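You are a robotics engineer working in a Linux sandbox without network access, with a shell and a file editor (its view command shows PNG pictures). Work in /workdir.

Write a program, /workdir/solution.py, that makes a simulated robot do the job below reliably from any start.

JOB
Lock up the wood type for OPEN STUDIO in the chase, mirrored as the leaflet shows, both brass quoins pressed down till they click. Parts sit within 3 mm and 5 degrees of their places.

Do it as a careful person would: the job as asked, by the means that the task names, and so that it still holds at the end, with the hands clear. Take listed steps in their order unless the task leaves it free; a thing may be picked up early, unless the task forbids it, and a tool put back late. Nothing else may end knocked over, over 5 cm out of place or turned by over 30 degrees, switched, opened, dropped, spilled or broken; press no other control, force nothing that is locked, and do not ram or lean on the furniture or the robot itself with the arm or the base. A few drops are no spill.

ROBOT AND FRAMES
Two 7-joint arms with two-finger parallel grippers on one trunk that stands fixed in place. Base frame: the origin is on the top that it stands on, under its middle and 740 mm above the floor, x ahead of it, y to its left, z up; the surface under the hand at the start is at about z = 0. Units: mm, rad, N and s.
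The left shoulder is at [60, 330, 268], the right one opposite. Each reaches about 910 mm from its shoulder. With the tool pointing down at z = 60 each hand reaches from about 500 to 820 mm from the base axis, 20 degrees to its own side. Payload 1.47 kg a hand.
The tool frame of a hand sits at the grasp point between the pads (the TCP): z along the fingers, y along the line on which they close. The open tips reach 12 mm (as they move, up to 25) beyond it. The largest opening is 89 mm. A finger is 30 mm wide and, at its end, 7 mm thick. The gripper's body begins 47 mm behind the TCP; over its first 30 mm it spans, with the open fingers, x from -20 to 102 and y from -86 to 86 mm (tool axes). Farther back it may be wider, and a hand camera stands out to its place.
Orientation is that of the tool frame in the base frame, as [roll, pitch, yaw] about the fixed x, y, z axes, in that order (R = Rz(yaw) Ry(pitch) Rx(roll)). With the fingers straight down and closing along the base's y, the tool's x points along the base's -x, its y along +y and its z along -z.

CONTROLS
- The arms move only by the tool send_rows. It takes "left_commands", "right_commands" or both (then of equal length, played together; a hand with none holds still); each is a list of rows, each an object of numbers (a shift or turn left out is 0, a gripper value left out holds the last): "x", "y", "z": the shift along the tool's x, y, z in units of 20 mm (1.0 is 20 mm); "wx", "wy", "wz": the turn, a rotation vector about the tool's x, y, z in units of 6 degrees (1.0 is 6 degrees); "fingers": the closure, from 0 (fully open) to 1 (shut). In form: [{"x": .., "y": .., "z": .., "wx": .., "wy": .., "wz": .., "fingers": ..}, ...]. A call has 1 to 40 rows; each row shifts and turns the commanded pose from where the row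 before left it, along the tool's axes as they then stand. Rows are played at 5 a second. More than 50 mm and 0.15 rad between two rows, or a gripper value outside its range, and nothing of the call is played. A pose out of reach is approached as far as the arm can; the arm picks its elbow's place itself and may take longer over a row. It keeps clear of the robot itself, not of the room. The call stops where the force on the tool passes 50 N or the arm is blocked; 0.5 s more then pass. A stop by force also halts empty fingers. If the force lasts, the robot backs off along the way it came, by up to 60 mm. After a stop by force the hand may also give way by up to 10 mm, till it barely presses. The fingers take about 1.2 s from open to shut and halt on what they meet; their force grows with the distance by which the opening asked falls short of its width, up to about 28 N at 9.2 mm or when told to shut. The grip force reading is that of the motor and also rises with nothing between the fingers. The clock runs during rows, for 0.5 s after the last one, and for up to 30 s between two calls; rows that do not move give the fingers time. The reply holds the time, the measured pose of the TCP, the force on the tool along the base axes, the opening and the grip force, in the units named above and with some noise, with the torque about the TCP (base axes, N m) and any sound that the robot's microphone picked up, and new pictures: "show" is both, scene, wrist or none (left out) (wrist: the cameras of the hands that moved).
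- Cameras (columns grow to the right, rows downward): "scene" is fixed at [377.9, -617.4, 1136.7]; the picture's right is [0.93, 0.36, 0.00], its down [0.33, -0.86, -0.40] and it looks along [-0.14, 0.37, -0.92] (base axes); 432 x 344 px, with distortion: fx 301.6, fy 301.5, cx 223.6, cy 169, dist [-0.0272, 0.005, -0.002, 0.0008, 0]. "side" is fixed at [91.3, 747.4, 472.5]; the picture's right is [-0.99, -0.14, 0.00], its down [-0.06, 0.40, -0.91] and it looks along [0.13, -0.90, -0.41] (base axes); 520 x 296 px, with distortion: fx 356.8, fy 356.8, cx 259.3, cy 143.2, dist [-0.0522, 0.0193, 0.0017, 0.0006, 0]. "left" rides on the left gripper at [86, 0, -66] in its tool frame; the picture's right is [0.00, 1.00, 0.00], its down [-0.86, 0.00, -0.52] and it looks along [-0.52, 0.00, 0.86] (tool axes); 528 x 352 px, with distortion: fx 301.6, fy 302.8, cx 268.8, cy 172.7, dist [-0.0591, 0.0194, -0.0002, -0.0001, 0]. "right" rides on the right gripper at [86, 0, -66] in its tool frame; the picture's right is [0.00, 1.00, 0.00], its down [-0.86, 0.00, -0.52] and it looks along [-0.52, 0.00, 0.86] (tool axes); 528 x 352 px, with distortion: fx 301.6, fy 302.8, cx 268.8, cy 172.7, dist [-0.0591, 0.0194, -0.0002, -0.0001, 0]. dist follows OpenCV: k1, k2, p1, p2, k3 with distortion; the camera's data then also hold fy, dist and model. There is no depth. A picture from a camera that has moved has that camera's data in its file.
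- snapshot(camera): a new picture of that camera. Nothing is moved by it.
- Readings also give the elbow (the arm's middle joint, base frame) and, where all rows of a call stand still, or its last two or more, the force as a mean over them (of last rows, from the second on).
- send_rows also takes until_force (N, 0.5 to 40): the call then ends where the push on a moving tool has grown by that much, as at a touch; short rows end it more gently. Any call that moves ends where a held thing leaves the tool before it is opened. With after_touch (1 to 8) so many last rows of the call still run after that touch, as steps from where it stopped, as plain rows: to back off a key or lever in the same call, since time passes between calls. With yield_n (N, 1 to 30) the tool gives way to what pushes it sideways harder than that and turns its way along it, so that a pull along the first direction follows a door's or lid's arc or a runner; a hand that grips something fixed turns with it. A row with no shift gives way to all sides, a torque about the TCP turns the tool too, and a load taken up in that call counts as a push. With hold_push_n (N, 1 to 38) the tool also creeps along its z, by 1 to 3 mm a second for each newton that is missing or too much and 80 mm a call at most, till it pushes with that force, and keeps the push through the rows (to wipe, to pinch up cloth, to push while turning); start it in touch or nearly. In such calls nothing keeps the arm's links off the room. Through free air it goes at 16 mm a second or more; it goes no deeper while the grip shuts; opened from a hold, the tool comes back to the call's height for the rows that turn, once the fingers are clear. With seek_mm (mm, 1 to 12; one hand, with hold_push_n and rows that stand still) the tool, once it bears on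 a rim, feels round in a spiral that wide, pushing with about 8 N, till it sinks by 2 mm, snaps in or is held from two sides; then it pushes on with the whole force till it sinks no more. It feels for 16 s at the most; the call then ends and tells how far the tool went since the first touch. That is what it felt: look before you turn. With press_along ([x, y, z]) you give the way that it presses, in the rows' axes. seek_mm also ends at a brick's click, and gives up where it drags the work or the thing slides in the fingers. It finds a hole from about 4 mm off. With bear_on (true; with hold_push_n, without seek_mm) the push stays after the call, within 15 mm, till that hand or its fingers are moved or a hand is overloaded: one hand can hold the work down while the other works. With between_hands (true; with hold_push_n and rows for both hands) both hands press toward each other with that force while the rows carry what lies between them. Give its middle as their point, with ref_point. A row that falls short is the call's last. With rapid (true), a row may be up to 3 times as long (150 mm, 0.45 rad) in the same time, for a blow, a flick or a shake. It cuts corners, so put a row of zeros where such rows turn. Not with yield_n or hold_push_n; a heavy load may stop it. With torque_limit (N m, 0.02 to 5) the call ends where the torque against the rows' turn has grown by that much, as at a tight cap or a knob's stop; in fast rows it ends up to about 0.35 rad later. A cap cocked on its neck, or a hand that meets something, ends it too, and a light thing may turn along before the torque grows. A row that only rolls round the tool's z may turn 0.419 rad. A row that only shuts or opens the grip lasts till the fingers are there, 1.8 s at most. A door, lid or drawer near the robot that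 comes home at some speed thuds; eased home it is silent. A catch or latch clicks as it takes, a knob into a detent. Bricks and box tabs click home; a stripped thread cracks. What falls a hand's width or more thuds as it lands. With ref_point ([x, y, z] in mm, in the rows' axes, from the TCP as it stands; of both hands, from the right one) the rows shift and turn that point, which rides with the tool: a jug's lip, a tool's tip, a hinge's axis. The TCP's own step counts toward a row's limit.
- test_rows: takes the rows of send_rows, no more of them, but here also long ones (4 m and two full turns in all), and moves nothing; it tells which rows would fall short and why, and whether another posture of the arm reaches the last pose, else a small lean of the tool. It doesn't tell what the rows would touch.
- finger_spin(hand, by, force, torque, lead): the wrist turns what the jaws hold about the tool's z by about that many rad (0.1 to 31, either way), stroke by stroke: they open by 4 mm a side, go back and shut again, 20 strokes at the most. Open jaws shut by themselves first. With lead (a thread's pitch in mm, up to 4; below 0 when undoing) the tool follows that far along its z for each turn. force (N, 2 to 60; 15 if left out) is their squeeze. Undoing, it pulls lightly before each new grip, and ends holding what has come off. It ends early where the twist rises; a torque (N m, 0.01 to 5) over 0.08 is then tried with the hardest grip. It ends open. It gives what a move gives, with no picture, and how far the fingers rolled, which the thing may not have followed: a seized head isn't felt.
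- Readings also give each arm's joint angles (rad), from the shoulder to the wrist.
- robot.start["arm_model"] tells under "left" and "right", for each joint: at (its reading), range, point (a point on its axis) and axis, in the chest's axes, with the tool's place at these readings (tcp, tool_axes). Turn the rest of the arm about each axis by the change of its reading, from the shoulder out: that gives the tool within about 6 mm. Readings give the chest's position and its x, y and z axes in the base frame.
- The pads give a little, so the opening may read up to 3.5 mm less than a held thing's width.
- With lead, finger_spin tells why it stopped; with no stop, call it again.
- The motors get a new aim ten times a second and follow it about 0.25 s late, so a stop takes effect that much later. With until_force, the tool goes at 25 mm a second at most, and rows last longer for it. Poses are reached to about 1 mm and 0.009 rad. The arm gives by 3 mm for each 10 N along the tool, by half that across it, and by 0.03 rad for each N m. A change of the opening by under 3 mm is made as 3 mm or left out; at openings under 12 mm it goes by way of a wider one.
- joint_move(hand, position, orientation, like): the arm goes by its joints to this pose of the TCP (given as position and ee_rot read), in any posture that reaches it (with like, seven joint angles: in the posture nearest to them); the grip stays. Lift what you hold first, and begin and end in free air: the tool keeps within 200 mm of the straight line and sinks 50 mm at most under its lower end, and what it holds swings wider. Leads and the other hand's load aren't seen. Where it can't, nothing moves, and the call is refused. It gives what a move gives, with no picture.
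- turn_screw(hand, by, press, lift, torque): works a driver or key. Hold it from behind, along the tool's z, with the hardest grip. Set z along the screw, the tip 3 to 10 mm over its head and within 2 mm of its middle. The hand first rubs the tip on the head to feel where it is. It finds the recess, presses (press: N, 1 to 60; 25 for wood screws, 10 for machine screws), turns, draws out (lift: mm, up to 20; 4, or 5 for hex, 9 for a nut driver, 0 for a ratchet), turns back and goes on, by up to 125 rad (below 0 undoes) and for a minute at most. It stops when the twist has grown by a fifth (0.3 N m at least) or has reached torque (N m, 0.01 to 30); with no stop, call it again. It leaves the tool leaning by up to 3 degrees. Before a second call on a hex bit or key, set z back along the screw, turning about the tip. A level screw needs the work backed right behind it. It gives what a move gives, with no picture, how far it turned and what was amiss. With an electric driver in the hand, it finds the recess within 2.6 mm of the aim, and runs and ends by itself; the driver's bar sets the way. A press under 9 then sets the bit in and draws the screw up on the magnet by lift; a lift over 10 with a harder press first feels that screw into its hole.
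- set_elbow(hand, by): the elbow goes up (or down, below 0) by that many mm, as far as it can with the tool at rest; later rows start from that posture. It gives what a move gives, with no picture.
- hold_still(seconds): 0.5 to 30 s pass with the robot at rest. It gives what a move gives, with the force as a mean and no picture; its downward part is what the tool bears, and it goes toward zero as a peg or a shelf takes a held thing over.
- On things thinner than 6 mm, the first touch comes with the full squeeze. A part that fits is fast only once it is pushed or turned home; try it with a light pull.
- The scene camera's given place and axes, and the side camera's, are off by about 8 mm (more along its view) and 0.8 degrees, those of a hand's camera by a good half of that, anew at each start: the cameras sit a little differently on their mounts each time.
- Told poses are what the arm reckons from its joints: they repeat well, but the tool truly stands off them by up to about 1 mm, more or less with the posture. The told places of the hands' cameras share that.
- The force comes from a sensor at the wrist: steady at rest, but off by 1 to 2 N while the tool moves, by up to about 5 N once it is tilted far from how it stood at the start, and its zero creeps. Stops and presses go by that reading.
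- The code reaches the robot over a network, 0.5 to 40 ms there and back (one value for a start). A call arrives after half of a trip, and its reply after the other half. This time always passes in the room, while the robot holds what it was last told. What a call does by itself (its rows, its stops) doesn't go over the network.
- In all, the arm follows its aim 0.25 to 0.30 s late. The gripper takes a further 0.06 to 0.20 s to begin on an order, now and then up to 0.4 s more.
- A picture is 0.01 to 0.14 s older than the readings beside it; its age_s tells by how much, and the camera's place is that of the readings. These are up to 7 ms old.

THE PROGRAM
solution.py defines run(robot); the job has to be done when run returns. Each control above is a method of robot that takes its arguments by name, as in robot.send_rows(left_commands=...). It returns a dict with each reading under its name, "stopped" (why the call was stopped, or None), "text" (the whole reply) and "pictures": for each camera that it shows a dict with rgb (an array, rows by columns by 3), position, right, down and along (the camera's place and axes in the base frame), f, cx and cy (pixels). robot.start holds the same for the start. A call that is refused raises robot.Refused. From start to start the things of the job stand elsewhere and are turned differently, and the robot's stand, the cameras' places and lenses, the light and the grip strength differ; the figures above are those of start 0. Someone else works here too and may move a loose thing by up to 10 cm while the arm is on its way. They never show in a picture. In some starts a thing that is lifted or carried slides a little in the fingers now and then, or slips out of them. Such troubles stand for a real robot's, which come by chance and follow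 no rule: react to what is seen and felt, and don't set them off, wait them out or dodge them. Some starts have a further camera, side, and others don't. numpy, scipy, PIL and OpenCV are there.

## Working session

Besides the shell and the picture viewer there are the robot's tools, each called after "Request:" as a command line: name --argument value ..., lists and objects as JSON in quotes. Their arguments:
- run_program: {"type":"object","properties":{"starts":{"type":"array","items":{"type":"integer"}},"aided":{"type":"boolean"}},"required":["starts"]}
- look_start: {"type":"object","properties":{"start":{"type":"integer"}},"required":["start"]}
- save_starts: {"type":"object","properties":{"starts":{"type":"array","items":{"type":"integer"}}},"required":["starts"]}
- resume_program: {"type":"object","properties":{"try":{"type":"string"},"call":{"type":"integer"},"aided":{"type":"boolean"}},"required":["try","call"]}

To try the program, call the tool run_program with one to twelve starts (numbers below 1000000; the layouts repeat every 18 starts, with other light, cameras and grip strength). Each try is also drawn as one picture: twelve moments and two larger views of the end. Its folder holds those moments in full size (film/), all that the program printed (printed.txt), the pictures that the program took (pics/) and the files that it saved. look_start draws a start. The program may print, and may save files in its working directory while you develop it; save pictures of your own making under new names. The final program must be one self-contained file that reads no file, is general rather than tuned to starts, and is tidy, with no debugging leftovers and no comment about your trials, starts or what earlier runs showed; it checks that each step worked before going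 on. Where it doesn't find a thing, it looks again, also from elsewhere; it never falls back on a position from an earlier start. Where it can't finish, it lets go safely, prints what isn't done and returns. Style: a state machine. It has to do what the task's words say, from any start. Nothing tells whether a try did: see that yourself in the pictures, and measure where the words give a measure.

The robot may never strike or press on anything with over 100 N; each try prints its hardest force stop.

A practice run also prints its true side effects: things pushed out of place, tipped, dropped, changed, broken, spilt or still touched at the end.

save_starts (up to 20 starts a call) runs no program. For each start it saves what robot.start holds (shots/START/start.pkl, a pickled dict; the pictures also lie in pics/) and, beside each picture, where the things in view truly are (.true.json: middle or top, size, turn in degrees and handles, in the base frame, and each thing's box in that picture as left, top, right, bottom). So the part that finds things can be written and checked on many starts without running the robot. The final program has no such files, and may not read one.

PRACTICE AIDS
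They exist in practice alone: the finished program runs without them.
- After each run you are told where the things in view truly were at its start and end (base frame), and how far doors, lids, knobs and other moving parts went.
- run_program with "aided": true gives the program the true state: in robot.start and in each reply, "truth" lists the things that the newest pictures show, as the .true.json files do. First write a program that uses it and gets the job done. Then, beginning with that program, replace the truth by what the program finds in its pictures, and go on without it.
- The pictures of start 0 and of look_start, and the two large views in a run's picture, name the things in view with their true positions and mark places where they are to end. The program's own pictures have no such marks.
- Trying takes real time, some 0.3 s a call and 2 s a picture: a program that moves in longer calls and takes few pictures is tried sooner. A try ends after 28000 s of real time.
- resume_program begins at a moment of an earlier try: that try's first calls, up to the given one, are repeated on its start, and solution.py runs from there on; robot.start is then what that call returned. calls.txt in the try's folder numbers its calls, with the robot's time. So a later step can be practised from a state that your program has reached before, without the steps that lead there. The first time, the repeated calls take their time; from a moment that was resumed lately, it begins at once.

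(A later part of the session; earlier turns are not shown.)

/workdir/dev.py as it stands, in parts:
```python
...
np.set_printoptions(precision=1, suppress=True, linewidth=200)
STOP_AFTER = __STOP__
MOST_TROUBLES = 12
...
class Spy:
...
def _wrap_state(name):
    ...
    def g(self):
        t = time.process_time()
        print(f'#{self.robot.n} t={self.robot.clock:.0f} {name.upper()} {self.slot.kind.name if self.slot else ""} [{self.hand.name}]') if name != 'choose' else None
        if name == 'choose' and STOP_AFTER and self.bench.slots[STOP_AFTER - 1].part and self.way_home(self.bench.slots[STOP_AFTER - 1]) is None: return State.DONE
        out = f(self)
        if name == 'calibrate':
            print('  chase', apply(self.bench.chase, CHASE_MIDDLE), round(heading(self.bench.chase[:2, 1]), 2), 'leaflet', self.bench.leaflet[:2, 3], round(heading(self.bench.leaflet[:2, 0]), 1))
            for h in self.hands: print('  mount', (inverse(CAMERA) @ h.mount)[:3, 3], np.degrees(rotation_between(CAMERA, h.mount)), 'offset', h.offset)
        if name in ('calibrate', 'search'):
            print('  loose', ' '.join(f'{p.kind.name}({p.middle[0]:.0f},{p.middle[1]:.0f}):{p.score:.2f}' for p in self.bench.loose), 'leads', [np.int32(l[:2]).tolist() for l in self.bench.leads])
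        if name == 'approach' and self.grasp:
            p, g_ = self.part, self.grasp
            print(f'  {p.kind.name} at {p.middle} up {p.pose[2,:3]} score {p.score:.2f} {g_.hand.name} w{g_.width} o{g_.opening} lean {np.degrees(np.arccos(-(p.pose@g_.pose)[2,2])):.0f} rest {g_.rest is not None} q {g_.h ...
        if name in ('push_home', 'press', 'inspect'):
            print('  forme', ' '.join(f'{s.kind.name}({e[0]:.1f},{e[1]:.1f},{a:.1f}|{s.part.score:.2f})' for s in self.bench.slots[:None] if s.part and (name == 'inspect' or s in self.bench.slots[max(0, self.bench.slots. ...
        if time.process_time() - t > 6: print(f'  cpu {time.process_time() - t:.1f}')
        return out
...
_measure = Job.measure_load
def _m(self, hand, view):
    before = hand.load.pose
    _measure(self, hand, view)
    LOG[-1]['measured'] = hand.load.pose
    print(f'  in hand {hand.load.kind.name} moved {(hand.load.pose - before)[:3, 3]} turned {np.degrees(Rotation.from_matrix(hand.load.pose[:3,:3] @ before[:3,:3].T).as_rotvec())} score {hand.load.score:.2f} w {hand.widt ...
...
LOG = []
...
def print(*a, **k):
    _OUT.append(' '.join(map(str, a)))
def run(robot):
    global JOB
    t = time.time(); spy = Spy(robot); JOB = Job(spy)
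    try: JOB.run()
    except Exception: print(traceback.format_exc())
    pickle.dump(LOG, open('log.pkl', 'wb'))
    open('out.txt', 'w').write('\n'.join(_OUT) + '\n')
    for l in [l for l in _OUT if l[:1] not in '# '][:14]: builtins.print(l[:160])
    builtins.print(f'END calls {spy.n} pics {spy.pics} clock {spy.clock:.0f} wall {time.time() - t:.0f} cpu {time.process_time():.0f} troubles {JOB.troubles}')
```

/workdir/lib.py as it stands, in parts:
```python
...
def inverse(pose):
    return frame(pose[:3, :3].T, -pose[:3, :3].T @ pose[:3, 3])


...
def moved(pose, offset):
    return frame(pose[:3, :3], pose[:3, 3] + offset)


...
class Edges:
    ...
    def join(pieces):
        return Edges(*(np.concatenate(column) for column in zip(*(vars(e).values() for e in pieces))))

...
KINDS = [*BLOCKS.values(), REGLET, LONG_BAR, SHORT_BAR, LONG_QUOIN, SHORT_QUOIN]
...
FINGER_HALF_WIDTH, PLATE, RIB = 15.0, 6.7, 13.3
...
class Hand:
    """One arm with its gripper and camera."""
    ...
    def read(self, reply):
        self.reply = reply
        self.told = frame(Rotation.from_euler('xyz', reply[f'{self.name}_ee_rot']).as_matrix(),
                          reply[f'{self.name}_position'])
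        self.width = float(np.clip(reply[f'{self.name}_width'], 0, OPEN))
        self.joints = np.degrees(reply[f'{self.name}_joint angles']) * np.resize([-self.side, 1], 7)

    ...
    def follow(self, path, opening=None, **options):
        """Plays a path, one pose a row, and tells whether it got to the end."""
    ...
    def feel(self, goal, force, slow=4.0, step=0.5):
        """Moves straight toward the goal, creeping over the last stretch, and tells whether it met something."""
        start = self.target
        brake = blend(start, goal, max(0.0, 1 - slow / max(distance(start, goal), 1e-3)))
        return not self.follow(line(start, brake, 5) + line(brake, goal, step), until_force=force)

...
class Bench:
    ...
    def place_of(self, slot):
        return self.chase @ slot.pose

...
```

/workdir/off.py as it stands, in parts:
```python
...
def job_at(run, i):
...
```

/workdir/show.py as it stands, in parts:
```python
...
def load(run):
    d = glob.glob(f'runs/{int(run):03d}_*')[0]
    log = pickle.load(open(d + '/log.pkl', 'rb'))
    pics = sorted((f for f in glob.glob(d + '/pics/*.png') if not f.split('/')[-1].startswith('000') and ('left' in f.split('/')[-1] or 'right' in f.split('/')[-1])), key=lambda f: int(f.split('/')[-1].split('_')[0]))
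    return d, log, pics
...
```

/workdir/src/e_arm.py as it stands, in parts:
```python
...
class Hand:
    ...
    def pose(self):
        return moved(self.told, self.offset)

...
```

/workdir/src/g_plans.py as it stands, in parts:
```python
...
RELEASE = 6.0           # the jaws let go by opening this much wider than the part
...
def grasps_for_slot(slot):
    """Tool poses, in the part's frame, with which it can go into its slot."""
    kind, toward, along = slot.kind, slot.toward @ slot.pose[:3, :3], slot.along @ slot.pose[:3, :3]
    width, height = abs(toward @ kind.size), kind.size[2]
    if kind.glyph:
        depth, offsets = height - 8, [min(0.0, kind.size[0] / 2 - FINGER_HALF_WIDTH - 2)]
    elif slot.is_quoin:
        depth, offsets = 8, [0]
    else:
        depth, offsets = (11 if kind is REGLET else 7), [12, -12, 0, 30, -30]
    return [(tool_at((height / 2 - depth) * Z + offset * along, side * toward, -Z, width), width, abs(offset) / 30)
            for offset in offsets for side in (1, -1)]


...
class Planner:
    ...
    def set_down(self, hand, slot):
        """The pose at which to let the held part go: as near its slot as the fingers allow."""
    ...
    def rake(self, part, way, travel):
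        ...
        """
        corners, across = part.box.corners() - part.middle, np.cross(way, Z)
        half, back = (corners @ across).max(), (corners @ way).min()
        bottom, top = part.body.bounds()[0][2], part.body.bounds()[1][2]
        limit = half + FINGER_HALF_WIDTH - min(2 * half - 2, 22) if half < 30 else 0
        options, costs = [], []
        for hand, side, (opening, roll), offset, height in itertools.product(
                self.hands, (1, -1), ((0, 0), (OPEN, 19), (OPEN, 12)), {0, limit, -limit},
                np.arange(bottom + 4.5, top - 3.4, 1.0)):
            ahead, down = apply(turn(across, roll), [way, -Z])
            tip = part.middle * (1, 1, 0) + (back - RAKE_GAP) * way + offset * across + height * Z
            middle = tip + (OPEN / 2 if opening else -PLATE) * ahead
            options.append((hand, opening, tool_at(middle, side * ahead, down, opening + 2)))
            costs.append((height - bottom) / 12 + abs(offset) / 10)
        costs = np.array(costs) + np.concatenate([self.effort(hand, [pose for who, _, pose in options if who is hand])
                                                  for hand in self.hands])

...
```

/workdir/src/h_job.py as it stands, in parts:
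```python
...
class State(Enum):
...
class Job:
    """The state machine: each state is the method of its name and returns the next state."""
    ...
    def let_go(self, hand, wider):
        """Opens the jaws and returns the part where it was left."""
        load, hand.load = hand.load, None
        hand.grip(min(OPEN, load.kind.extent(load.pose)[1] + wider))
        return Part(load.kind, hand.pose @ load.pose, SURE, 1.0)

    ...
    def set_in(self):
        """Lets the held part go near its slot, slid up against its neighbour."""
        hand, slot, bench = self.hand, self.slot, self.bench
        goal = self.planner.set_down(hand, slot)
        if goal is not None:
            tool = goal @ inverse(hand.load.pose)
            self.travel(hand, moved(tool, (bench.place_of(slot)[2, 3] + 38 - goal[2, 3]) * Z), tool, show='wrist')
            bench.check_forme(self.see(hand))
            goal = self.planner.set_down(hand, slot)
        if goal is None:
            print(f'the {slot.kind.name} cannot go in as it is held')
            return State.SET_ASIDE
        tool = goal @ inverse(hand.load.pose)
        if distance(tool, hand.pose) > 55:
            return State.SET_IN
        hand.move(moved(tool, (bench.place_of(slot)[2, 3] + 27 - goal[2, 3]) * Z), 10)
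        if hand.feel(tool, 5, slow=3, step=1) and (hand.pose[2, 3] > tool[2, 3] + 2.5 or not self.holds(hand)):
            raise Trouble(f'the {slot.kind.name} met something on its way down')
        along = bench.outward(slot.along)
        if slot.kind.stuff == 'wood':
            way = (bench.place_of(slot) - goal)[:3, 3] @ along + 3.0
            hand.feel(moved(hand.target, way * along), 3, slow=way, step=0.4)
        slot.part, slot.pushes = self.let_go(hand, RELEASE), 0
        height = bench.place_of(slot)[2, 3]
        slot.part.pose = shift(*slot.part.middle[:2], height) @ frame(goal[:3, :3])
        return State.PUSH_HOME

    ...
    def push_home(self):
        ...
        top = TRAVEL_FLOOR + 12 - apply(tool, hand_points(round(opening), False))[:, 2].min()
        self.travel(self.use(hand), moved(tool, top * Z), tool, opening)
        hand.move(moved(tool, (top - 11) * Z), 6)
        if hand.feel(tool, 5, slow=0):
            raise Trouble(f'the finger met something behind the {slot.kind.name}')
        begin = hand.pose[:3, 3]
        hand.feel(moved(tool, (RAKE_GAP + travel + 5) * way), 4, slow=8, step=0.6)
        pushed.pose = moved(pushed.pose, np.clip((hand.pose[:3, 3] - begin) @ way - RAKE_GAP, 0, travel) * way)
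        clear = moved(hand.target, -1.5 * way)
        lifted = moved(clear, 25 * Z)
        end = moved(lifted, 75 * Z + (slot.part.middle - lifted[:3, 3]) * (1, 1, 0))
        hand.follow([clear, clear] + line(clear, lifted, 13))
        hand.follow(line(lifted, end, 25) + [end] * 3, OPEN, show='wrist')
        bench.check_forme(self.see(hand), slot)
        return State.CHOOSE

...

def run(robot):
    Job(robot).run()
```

View /workdir/v/show.png

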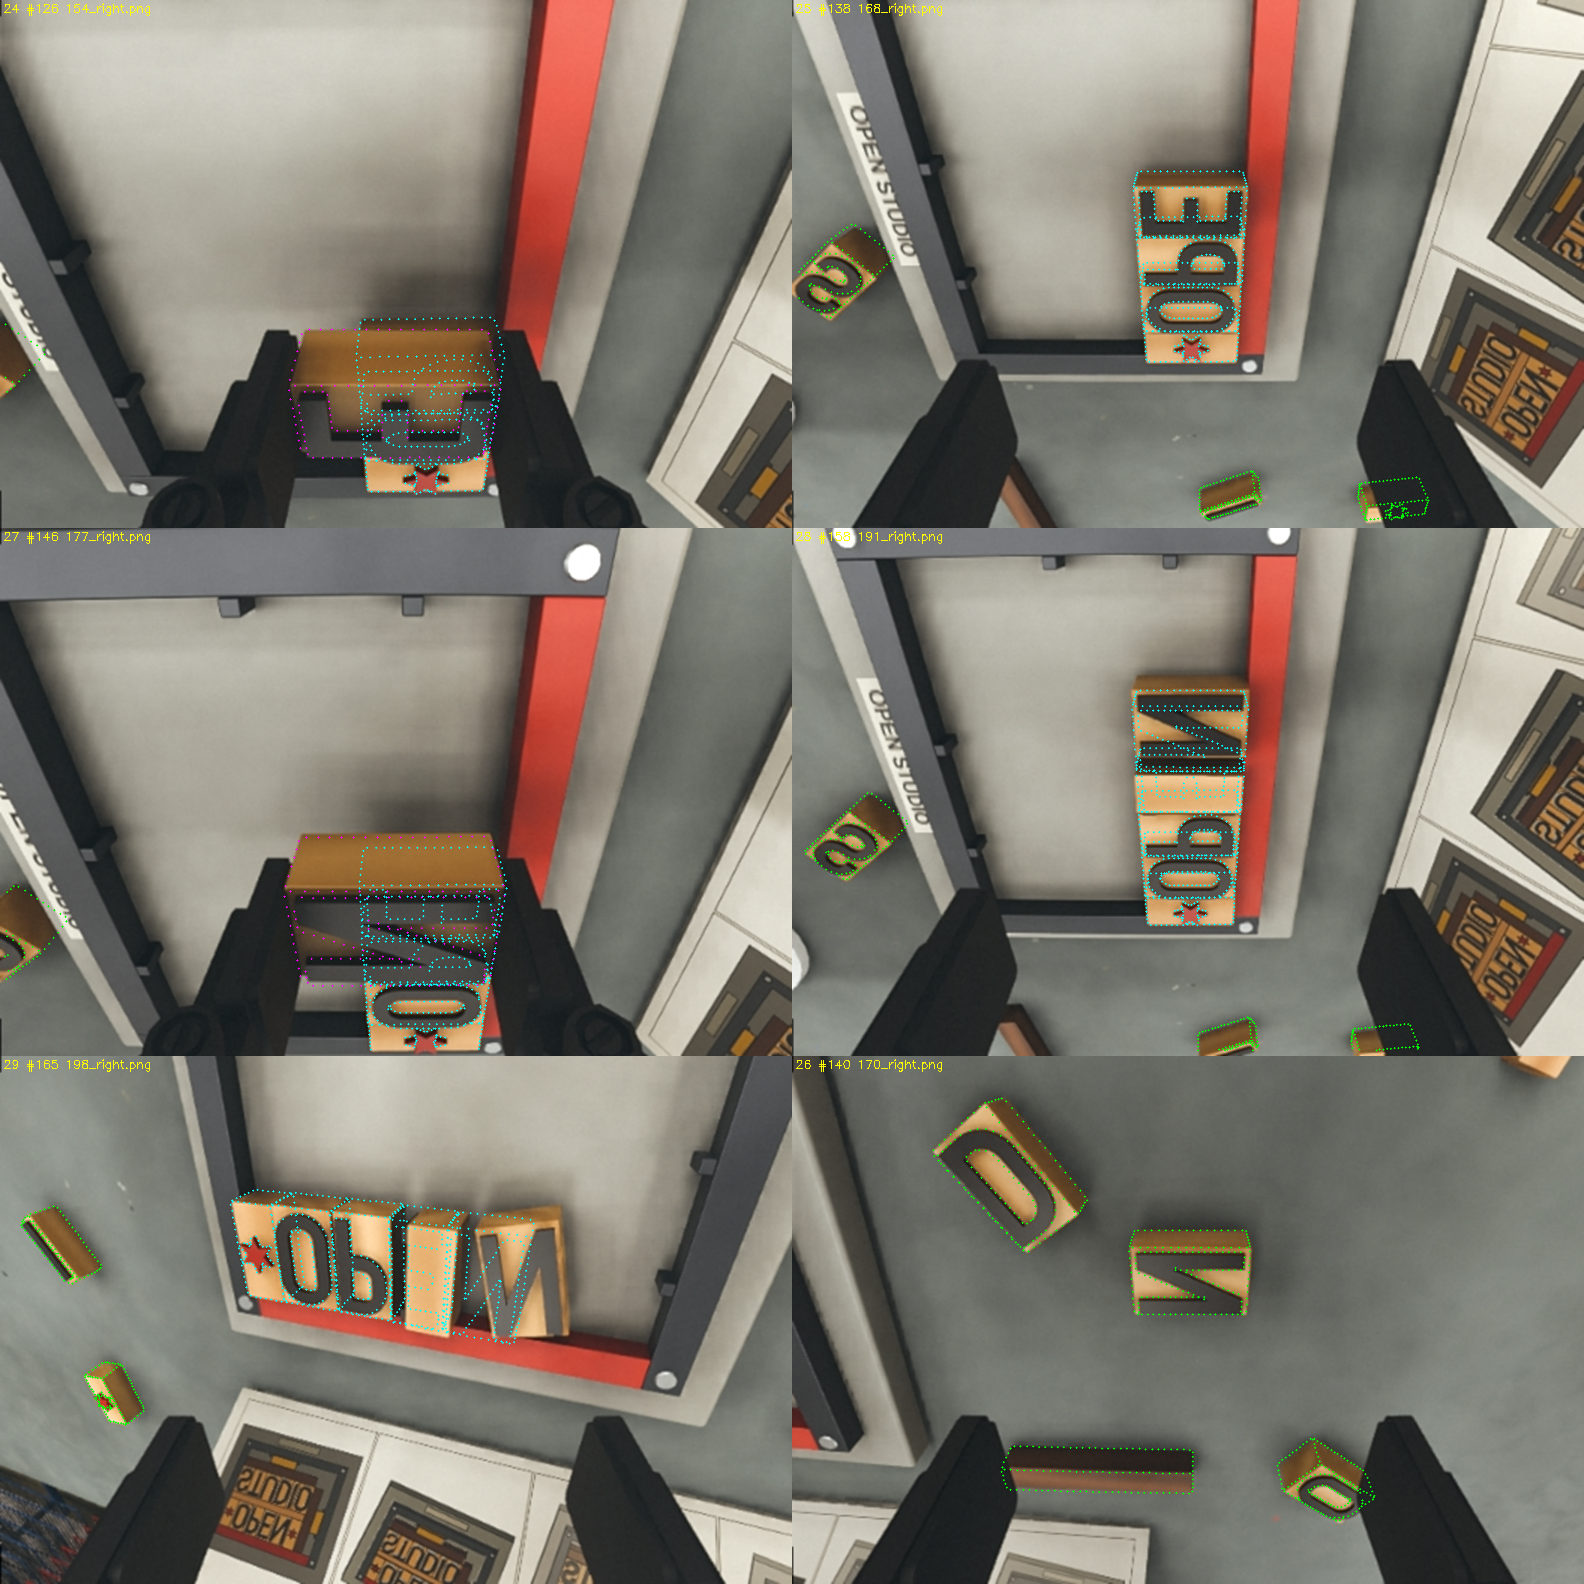

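```bash
cd /workdir && sed -n '145,160p' runs/010_start0/calls.txt | cut -c1-330; ls runs/010_start0/film; cat > t14.py <<'E'
from off import *
d,log,pics=load(10)
for i in (24,25,26,27,28):
    e=log[i]; print(i,e['n'],e['tool'][:3,3],[(t['name'] if 'name' in t else t) for t in e['truth'] if ' e ' in str(t)][:1], [ {k:v for k,v in t.items() if k in('middle','turn','size','top')} for t in e['truth'] if ' e ' in str(t) or ' n ' in str(t)])
E
python3 t14.py
```

```text
145 254.0 s test_rows
146 257.4 s send_rows
147 259.1 s send_rows
148 261.4 s send_rows
149 264.7 s send_rows
150 265.9 s send_rows
151 267.4 s send_rows
152 267.4 s test_rows
153 268.8 s send_rows
154 269.7 s send_rows
155 271.0 s send_rows
156 274.2 s send_rows
157 275.5 s send_rows
158 277.4 s send_rows
159 278.0 s test_rows
160 281.1 s send_rows
00_0s.png
01_26s.png
02_46s.png
03_71s.png
04_98s.png
05_124s.png
06_148s.png
07_187s.png
08_234s.png
09_291s.png
10_351s.png
11_432s.png
24 126 [ 406.5 -169.6   89.2] ['letter e block'] [{'size': [25.0, 50.0, 23.0]}, {'size': [32.0, 50.0, 23.0]}]
25 138 [ 417.5 -176.8  161.1] ['letter e block'] [{'size': [25.0, 50.0, 23.0]}, {'size': [32.0, 50.0, 23.0]}]
26 140 [348.4 112.2 129.6] ['letter e block'] [{'size': [25.0, 50.0, 23.0]}, {'size': [32.0, 50.0, 23.0]}]
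27 146 [ 405.5 -144.6   89. ] ['letter e block'] [{'size': [25.0, 50.0, 23.0]}, {'size': [32.0, 50.0, 23.0]}]
28 158 [ 417.9 -150.5  160. ] ['letter e block'] [{'size': [25.0, 50.0, 23.0]}, {'size': [32.0, 50.0, 23.0]}]
```

```bash
cd /workdir && cat > t14.py <<'E'
from off import *
d,log,pics=load(10)
print([t for t in log[24]['truth'] if ' e ' in str(t)])
for i in (24,25,26,27,28,29):
    e=log[i]; print(i,e['n'],e['tool'][:3,3],[ [v for k,v in t.items() if k not in('size','box','name')][:3] for t in e['truth'] if ' e ' in str(t) or ' n ' in str(t)])
j,e,v=job_at(10,27); b=j.bench; pl=j.planner; h=j.hand
g=pl.set_down(h,b.slots[4]); print((inverse(b.chase)@g)[:3,3], b.slots[4].pose[:3,3], (inverse(b.chase)@g@inverse(h.load.pose))[:3,3], h.load.pose[:3,3])
E
python3 t14.py
```

```text
[{'name': 'letter e block', 'centre': [407.0, -174.0, 70.0], 'size': [25.0, 50.0, 23.0], 'yaw': -91.0, 'tilt': 0, 'foot_top_z': [58.0, 82.0]}]
24 126 [ 406.5 -169.6   89.2] [[[407.0, -174.0, 70.0], -91.0, 0], [[349.0, 113.0, 12.0], 5.0, 0]]
25 138 [ 417.5 -176.8  161.1] [[[419.0, -175.0, 32.0], -90.0, 0], [[349.0, 113.0, 12.0], 5.0, 0]]
26 140 [348.4 112.2 129.6] [[[419.0, -175.0, 32.0], -90.0, 0], [[349.0, 113.0, 12.0], 5.0, 0]]
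27 146 [ 405.5 -144.6   89. ] [[[419.0, -175.0, 32.0], -90.0, 0], [[406.0, -144.0, 69.0], -90.0, 0]]
28 158 [ 417.9 -150.5  160. ] [[[418.0, -175.0, 33.0], 90.0, 90], [[419.0, -140.0, 32.0], -90.0, 0]]
29 165 [ 417.6 -147.6  149.7] [[[418.0, -170.0, 33.0], 92.0, 90], [[414.0, -130.0, 32.0], -76.0, 0]]
[-122.   -37.    12.3] [-120.   -25.    11.5] [-122.5  -37.    32.4] [-0.5  0.  20.1]
```

```bash
cd /workdir && python3 - <<'E'
p='src/g_plans.py'; s=open(p).read()
s=s.replace("[min(0.0, kind.size[0] / 2 - FINGER_HALF_WIDTH - 2)]","[kind.size[0] / 2 - FINGER_HALF_WIDTH - min(4.5, kind.size[0] / 4)]")
s=s.replace("np.arange(bottom + 4.5, top - 3.4, 1.0)):","bottom + np.arange(3.5, min(top - bottom - 3.4, max(5, -0.8 * back)))):")
open(p,'w').write(s)
p='src/h_job.py'; s=open(p).read()
s=s.replace('''            way = (bench.place_of(slot) - goal)[:3, 3] @ along + 3.0
            hand.feel(moved(hand.target, way * along), 3, slow=way, step=0.4)
        slot.part, slot.pushes = self.let_go(hand, RELEASE), 0
''','''            way = (bench.place_of(slot) - goal)[:3, 3] @ along + 4.0
            hand.feel(moved(hand.target, way * along), 2.5, slow=way, step=0.5)
        slot.part, slot.pushes = self.let_go(hand, RELEASE), 0
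        if slot.kind.stuff == 'wood':
            hand.follow([moved(hand.target, -2.5 * along)] * 2)
''')
s=s.replace("clear = moved(hand.target, -1.5 * way)","clear = moved(hand.target, -min(4.5, (hand.pose[:3, 3] - begin) @ way) * way)")
open(p,'w').write(s)
p='dev.py'; s=open(p).read()
s=s.replace("""    _measure(self, hand, view)
""","""    _measure(self, hand, view)
""")
s=s.replace("def run(robot):","""_follow = Hand.follow
TRACE = []
def _f(self, path, opening=None, **o):
    a = self.told
    ok = _follow(self, path, opening, **o)
    TRACE.append((self.robot.n, self.name, len(path), opening, o, a, moved(path[-1], -self.offset), self.told, ok, self.reply[f'{self.name}_contact_force'], self.width, self.reply['text'] if ('sound' in self.reply['text'] or 'click' in self.reply['text'] or 'thud' in self.reply['text'] or not ok) else ''))
    return ok
Hand.follow = _f
import io, base64
class _P(pickle.Pickler):
    def persistent_id(s, o): return ('kind', o.name) if isinstance(o, Kind) else ('robot',) if isinstance(o, Spy) else None
class _U(pickle.Unpickler):
    def persistent_load(s, i): return {k.name: k for k in KINDS}[i[1]] if i[0] == 'kind' else s.spy
    def find_class(s, m, n): return globals()[n] if n in ('Job', 'Hand', 'Bench', 'Planner', 'Part', 'Slot', 'Box', 'Column', 'Grasp') else super().find_class(m, n)
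SNAPS = {}
RESUME = __RESUME__
def snap(job):
    import sys, types
    m = sys.modules.setdefault(Job.__module__, types.ModuleType(Job.__module__))
    for c in (Job, Hand, Bench, Planner, Part, Slot, Box, Column, Grasp): setattr(m, c.__name__, c)
    keep = [h.reply for h in job.hands]
    for h in job.hands: h.reply = {k: v for k, v in h.reply.items() if k not in ('pictures', 'truth')}
    f = io.BytesIO(); _P(f).dump(job); SNAPS[job.robot.n] = f.getvalue()
    for h, r in zip(job.hands, keep): h.reply = r
def run(robot):""")
s=s.replace("        out = f(self)\n","        if name == 'choose': snap(self)\n        out = f(self)\n")
s=s.replace("t = time.time(); spy = Spy(robot); JOB = Job(spy)\n","""t = time.time(); spy = Spy(robot)
    if RESUME:
        u = _U(io.BytesIO(base64.b64decode(RESUME[1]))); u.spy = spy; JOB = u.load(); spy.n = RESUME[0]; JOB.troubles = 0
        Job.locate = lambda self: State.CHOOSE
    else: JOB = Job(spy)
""")
s=s.replace("pickle.dump(LOG, open('log.pkl', 'wb'))","pickle.dump(LOG, open('log.pkl', 'wb')); pickle.dump(TRACE, open('trace.pkl', 'wb')); pickle.dump(SNAPS, open('snaps.pkl', 'wb'))")
open(p,'w').write(s)
E
cat > build.sh <<'E'
#!/bin/bash
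# build.sh [dev [stop [run call]]]
cd /workdir
python3 - "$@" <<'P'
import sys,glob,pickle,base64
text='\n\n\n'.join(open(f).read().strip('\n') for f in sorted(glob.glob('src/*.py')))+'\n'
open('lib.py','w').write(text)
res='None'
if len(sys.argv)>4:
    snaps=pickle.load(open(glob.glob(f'runs/{int(sys.argv[3]):03d}_*')[0]+'/snaps.pkl','rb')); n=int(sys.argv[4])
    if n not in snaps: print('have',sorted(snaps)); sys.exit(1)
    res=repr((n,base64.b64encode(snaps[n]).decode()))
if len(sys.argv)>1: text+=open('dev.py').read().replace('__STOP__',sys.argv[2] if len(sys.argv)>2 else '0').replace('__RESUME__',res)
open('solution.py','w').write(text)
compile(text,'solution.py','exec')
P
E
./build.sh dev 0
```

```text
(no output)
```

Request:
run_program --starts '[0,1,2]' --aided true

```text
start 0: the program ran to its end; ended at 216 s after 172 calls; force stops 0; side effects: type is still touched; picture: runs/011_start0/film.png
truly, at the start (base frame, mm): star block middle [388.0, 36.0, 12.0], turned -61.0 degrees; letter o block middle [114.0, -471.0, 12.0], turned -114.0 degrees; letter p block middle [94.0, 73.0, 12.0], turned 96.0 degrees; letter e block middle [203.0, -475.0, 12.0], turned 10.0 degrees; letter n block middle [349.0, 113.0, 12.0], turned 5.0 degrees; star block middle [588.0, -457.0, 12.0], turned -83.0 degrees; letter s block middle [215.0, -227.0, 12.0], turned 127.0 degrees; letter t block middle [156.0, -57.0, 12.0], turned -99.0 degrees; letter u block middle [173.0, -648.0, 12.0], turned -59.0 degrees; letter d block middle [314.0, 38.0, 12.0], turned -50.0 degrees; letter i block middle [449.0, -446.0, 12.0], turned -60.0 degrees; letter o block middle [483.0, 210.0, 12.0], turned 146.0 degrees; thin reglet middle [178.0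, 248.0, 6.0], turned -13.0 degrees; long spacing bar middle [279.0, -486.0, 9.0], turned -82.0 degrees; short spacing bar middle [486.0, 70.0, 9.0], turned 94.0 degrees; short quoin middle [380.0, -603.0, 8.0], turned -53.0 degrees
truly, at the end (base frame, mm): star block middle [418.0, -256.0, 32.0], turned -90.0 degrees; letter o block middle [419.0, -230.0, 32.0], turned -90.0 degrees; letter p block middle [197.0, 628.0, 207.0], turned -175.0 degrees; letter e block middle [203.0, -475.0, 12.0], turned 10.0 degrees; letter n block middle [349.0, 113.0, 12.0], turned 5.0 degrees; star block middle [588.0, -457.0, 12.0], turned -83.0 degrees; letter s block middle [215.0, -227.0, 12.0], turned 127.0 degrees; letter t block middle [156.0, -57.0, 12.0], turned -99.0 degrees; letter u block middle [173.0, -648.0, 12.0], turned -59.0 degrees; letter d block middle [314.0, 38.0, 12.0], turned -50.0 degrees; letter i block middle [449.0, -446.0, 12.0], turned -60.0 degrees; letter o block middle [483.0, 210.0, 12.0], turned 146.0 degrees; thin reglet middle [178.0, 248.0, 6.0], turned -13.0 degrees; long spacing bar middle [279.0, -486.0, 9.0], turned -82.0 degrees; short spacing bar middle [486.0, 70.0, 9.0], turned 94.0 degrees; short quoin middle [380.0, -603.0, 8.0], turned -53.0 degrees
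SET_ASIDE: the P cannot be made out in the left hand
SET_ASIDE: the P cannot be made out in the left hand
SET_ASIDE: the P cannot be made out in the left hand
SET_ASIDE: the P cannot be made out in the left hand
SET_ASIDE: the P cannot be made out in the left hand
SET_ASIDE: the P cannot be made out in the left hand
SET_ASIDE: the P cannot be made out in the left hand
SET_ASIDE: the P cannot be made out in the left hand
SET_ASIDE: the P cannot be made out in the left hand
SET_ASIDE: the P cannot be made out in the left hand
SET_ASIDE: the P cannot be made out in the left hand
SET_ASIDE: the P cannot be made out in the left hand
GIVE_UP: the P cannot be made out in the left hand
not done: the P is not in the chase
END calls 172 pics 32 clock 216 wall 141 cpu 22 troubles 13

start 1: the program ran to its end; ended at 246 s after 169 calls; force stops 1, the hardest at 50 N; side effects: type is still touched; picture: runs/011_start1/film.png
truly, at the start (base frame, mm): star block middle [537.0, -133.0, 12.0], turned -47.0 degrees; letter o block middle [518.0, -318.0, 12.0], turned 98.0 degrees; letter p block middle [496.0, 323.0, 12.0], turned 177.0 degrees; letter e block middle [154.0, -497.0, 12.0], turned -65.0 degrees; letter n block middle [360.0, 313.0, 12.0], turned -71.0 degrees; star block middle [372.0, -474.0, 12.0], turned 109.0 degrees; letter s block middle [237.0, -309.0, 12.0], turned -13.0 degrees; letter t block middle [168.0, -10.0, 12.0], turned -71.0 degrees; letter u block middle [367.0, -285.0, 12.0], turned 149.0 degrees; letter d block middle [252.0, 282.0, 12.0], turned -53.0 degrees; letter i block middle [506.0, -233.0, 12.0], turned -49.0 degrees; letter o block middle [395.0, 379.0, 12.0], turned 65.0 degrees; thin reglet middle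 [247.0, 412.0, 6.0], turned -174.0 degrees; long spacing bar middle [440.0, -340.0, 9.0], turned -88.0 degrees; short spacing bar middle [494.0, 158.0, 9.0], turned -119.0 degrees; short quoin middle [224.0, -241.0, 8.0], turned -129.0 degrees
truly, at the end (base frame, mm): star block middle [419.0, -156.0, 32.0], turned -90.0 degrees; letter o block middle [419.0, -130.0, 32.0], turned 90.0 degrees; letter p block middle [418.0, -101.0, 32.0], turned -90.0 degrees; letter e block middle [199.0, -627.0, 210.0], turned -63.0 degrees; letter n block middle [360.0, 313.0, 12.0], turned -71.0 degrees; star block middle [372.0, -474.0, 12.0], turned 109.0 degrees; letter s block middle [237.0, -309.0, 12.0], turned -13.0 degrees; letter t block middle [168.0, -10.0, 12.0], turned -71.0 degrees; letter u block middle [367.0, -285.0, 12.0], turned 149.0 degrees; letter d block middle [252.0, 282.0, 12.0], turned -53.0 degrees; letter i block middle [506.0, -233.0, 12.0], turned -49.0 degrees; letter o block middle [395.0, 379.0, 12.0], turned 65.0 degrees; thin reglet middle [247.0, 412.0, 6.0], turned -174.0 degrees; long spacing bar middle [440.0, -340.0, 9.0], turned -88.0 degrees; short spacing bar middle [494.0, 158.0, 9.0], turned -119.0 degrees; short quoin middle [224.0, -241.0, 8.0], turned -129.0 degrees
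PICK: the jaws did not close on the star
SET_ASIDE: the E cannot go down there
SET_ASIDE: no room to put the E down
SET_ASIDE: no room to put the E down
SET_ASIDE: no room to put the E down
SET_ASIDE: no room to put the E down
SET_ASIDE: no room to put the E down
SET_ASIDE: no room to put the E down
SET_ASIDE: no room to put the E down
SET_ASIDE: no room to put the E down
SET_ASIDE: no room to put the E down
SET_ASIDE: no room to put the E down
GIVE_UP: no room to put the E down
not done: the E is not in the chase
END calls 169 pics 23 clock 246 wall 155 cpu 32 troubles 13

start 2: the program ran to its end; ended at 223 s after 155 calls; force stops 0; side effects: type is still touched; picture: runs/011_start2/film.png
truly, at the start (base frame, mm): star block middle [150.0, 499.0, 12.0], turned 13.0 degrees; letter o block middle [226.0, -131.0, 12.0], turned 81.0 degrees; letter p block middle [223.0, 274.0, 12.0], turned -39.0 degrees; letter e block middle [261.0, -413.0, 12.0], turned 78.0 degrees; letter n block middle [484.0, 205.0, 12.0], turned -127.0 degrees; star block middle [254.0, -287.0, 12.0], turned -120.0 degrees; letter s block middle [126.0, -130.0, 12.0], turned 85.0 degrees; letter t block middle [314.0, 519.0, 12.0], turned -80.0 degrees; letter u block middle [434.0, -214.0, 12.0], turned -178.0 degrees; letter d block middle [159.0, 148.0, 12.0], turned 66.0 degrees; letter i block middle [240.0, -200.0, 12.0], turned -96.0 degrees; letter o block middle [40.0, 213.0, 12.0], turned -166.0 degrees; thin reglet middle [346.0, 428.0, 6.0], turned 13.0 degrees; long spacing bar middle [462.0, -107.0, 9.0], turned 45.0 degrees; short spacing bar middle [475.0, 343.0, 9.0], turned 86.0 degrees; short quoin middle [352.0, -192.0, 8.0], turned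 20.0 degrees
truly, at the end (base frame, mm): star block middle [368.0, -6.0, 32.0], turned -90.0 degrees; letter o block middle [368.0, 21.0, 32.0], turned 90.0 degrees; letter p block middle [198.0, 627.0, 210.0], turned 63.0 degrees; letter e block middle [261.0, -413.0, 12.0], turned 78.0 degrees; letter n block middle [484.0, 205.0, 12.0], turned -127.0 degrees; star block middle [254.0, -287.0, 12.0], turned -120.0 degrees; letter s block middle [126.0, -130.0, 12.0], turned 85.0 degrees; letter t block middle [314.0, 519.0, 12.0], turned -80.0 degrees; letter u block middle [434.0, -214.0, 12.0], turned -178.0 degrees; letter d block middle [159.0, 148.0, 12.0], turned 66.0 degrees; letter i block middle [240.0, -200.0, 12.0], turned -96.0 degrees; letter o block middle [40.0, 213.0, 12.0], turned -166.0 degrees; thin reglet middle [346.0, 428.0, 6.0], turned 13.0 degrees; long spacing bar middle [462.0, -107.0, 9.0], turned 45.0 degrees; short spacing bar middle [475.0, 343.0, 9.0], turned 86.0 degrees; short quoin middle [352.0, -192.0, 8.0], turned 20.0 degrees
SEARCH: the left hand finds no way to [ 199. -211.  260.]
APPROACH: the right hand finds no way to [218. 277. 131.]
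APPROACH: the right hand finds no way to [218. 277. 131.]
SET_ASIDE: the P cannot go down there
SET_ASIDE: no room to put the P down
SET_ASIDE: no room to put the P down
SET_ASIDE: no room to put the P down
SET_ASIDE: no room to put the P down
SET_ASIDE: no room to put the P down
SET_ASIDE: no room to put the P down
SET_ASIDE: no room to put the P down
SET_ASIDE: no room to put the P down
GIVE_UP: no room to put the P down
not done: the P is not in the chase
END calls 155 pics 21 clock 223 wall 144 cpu 30 troubles 13
```

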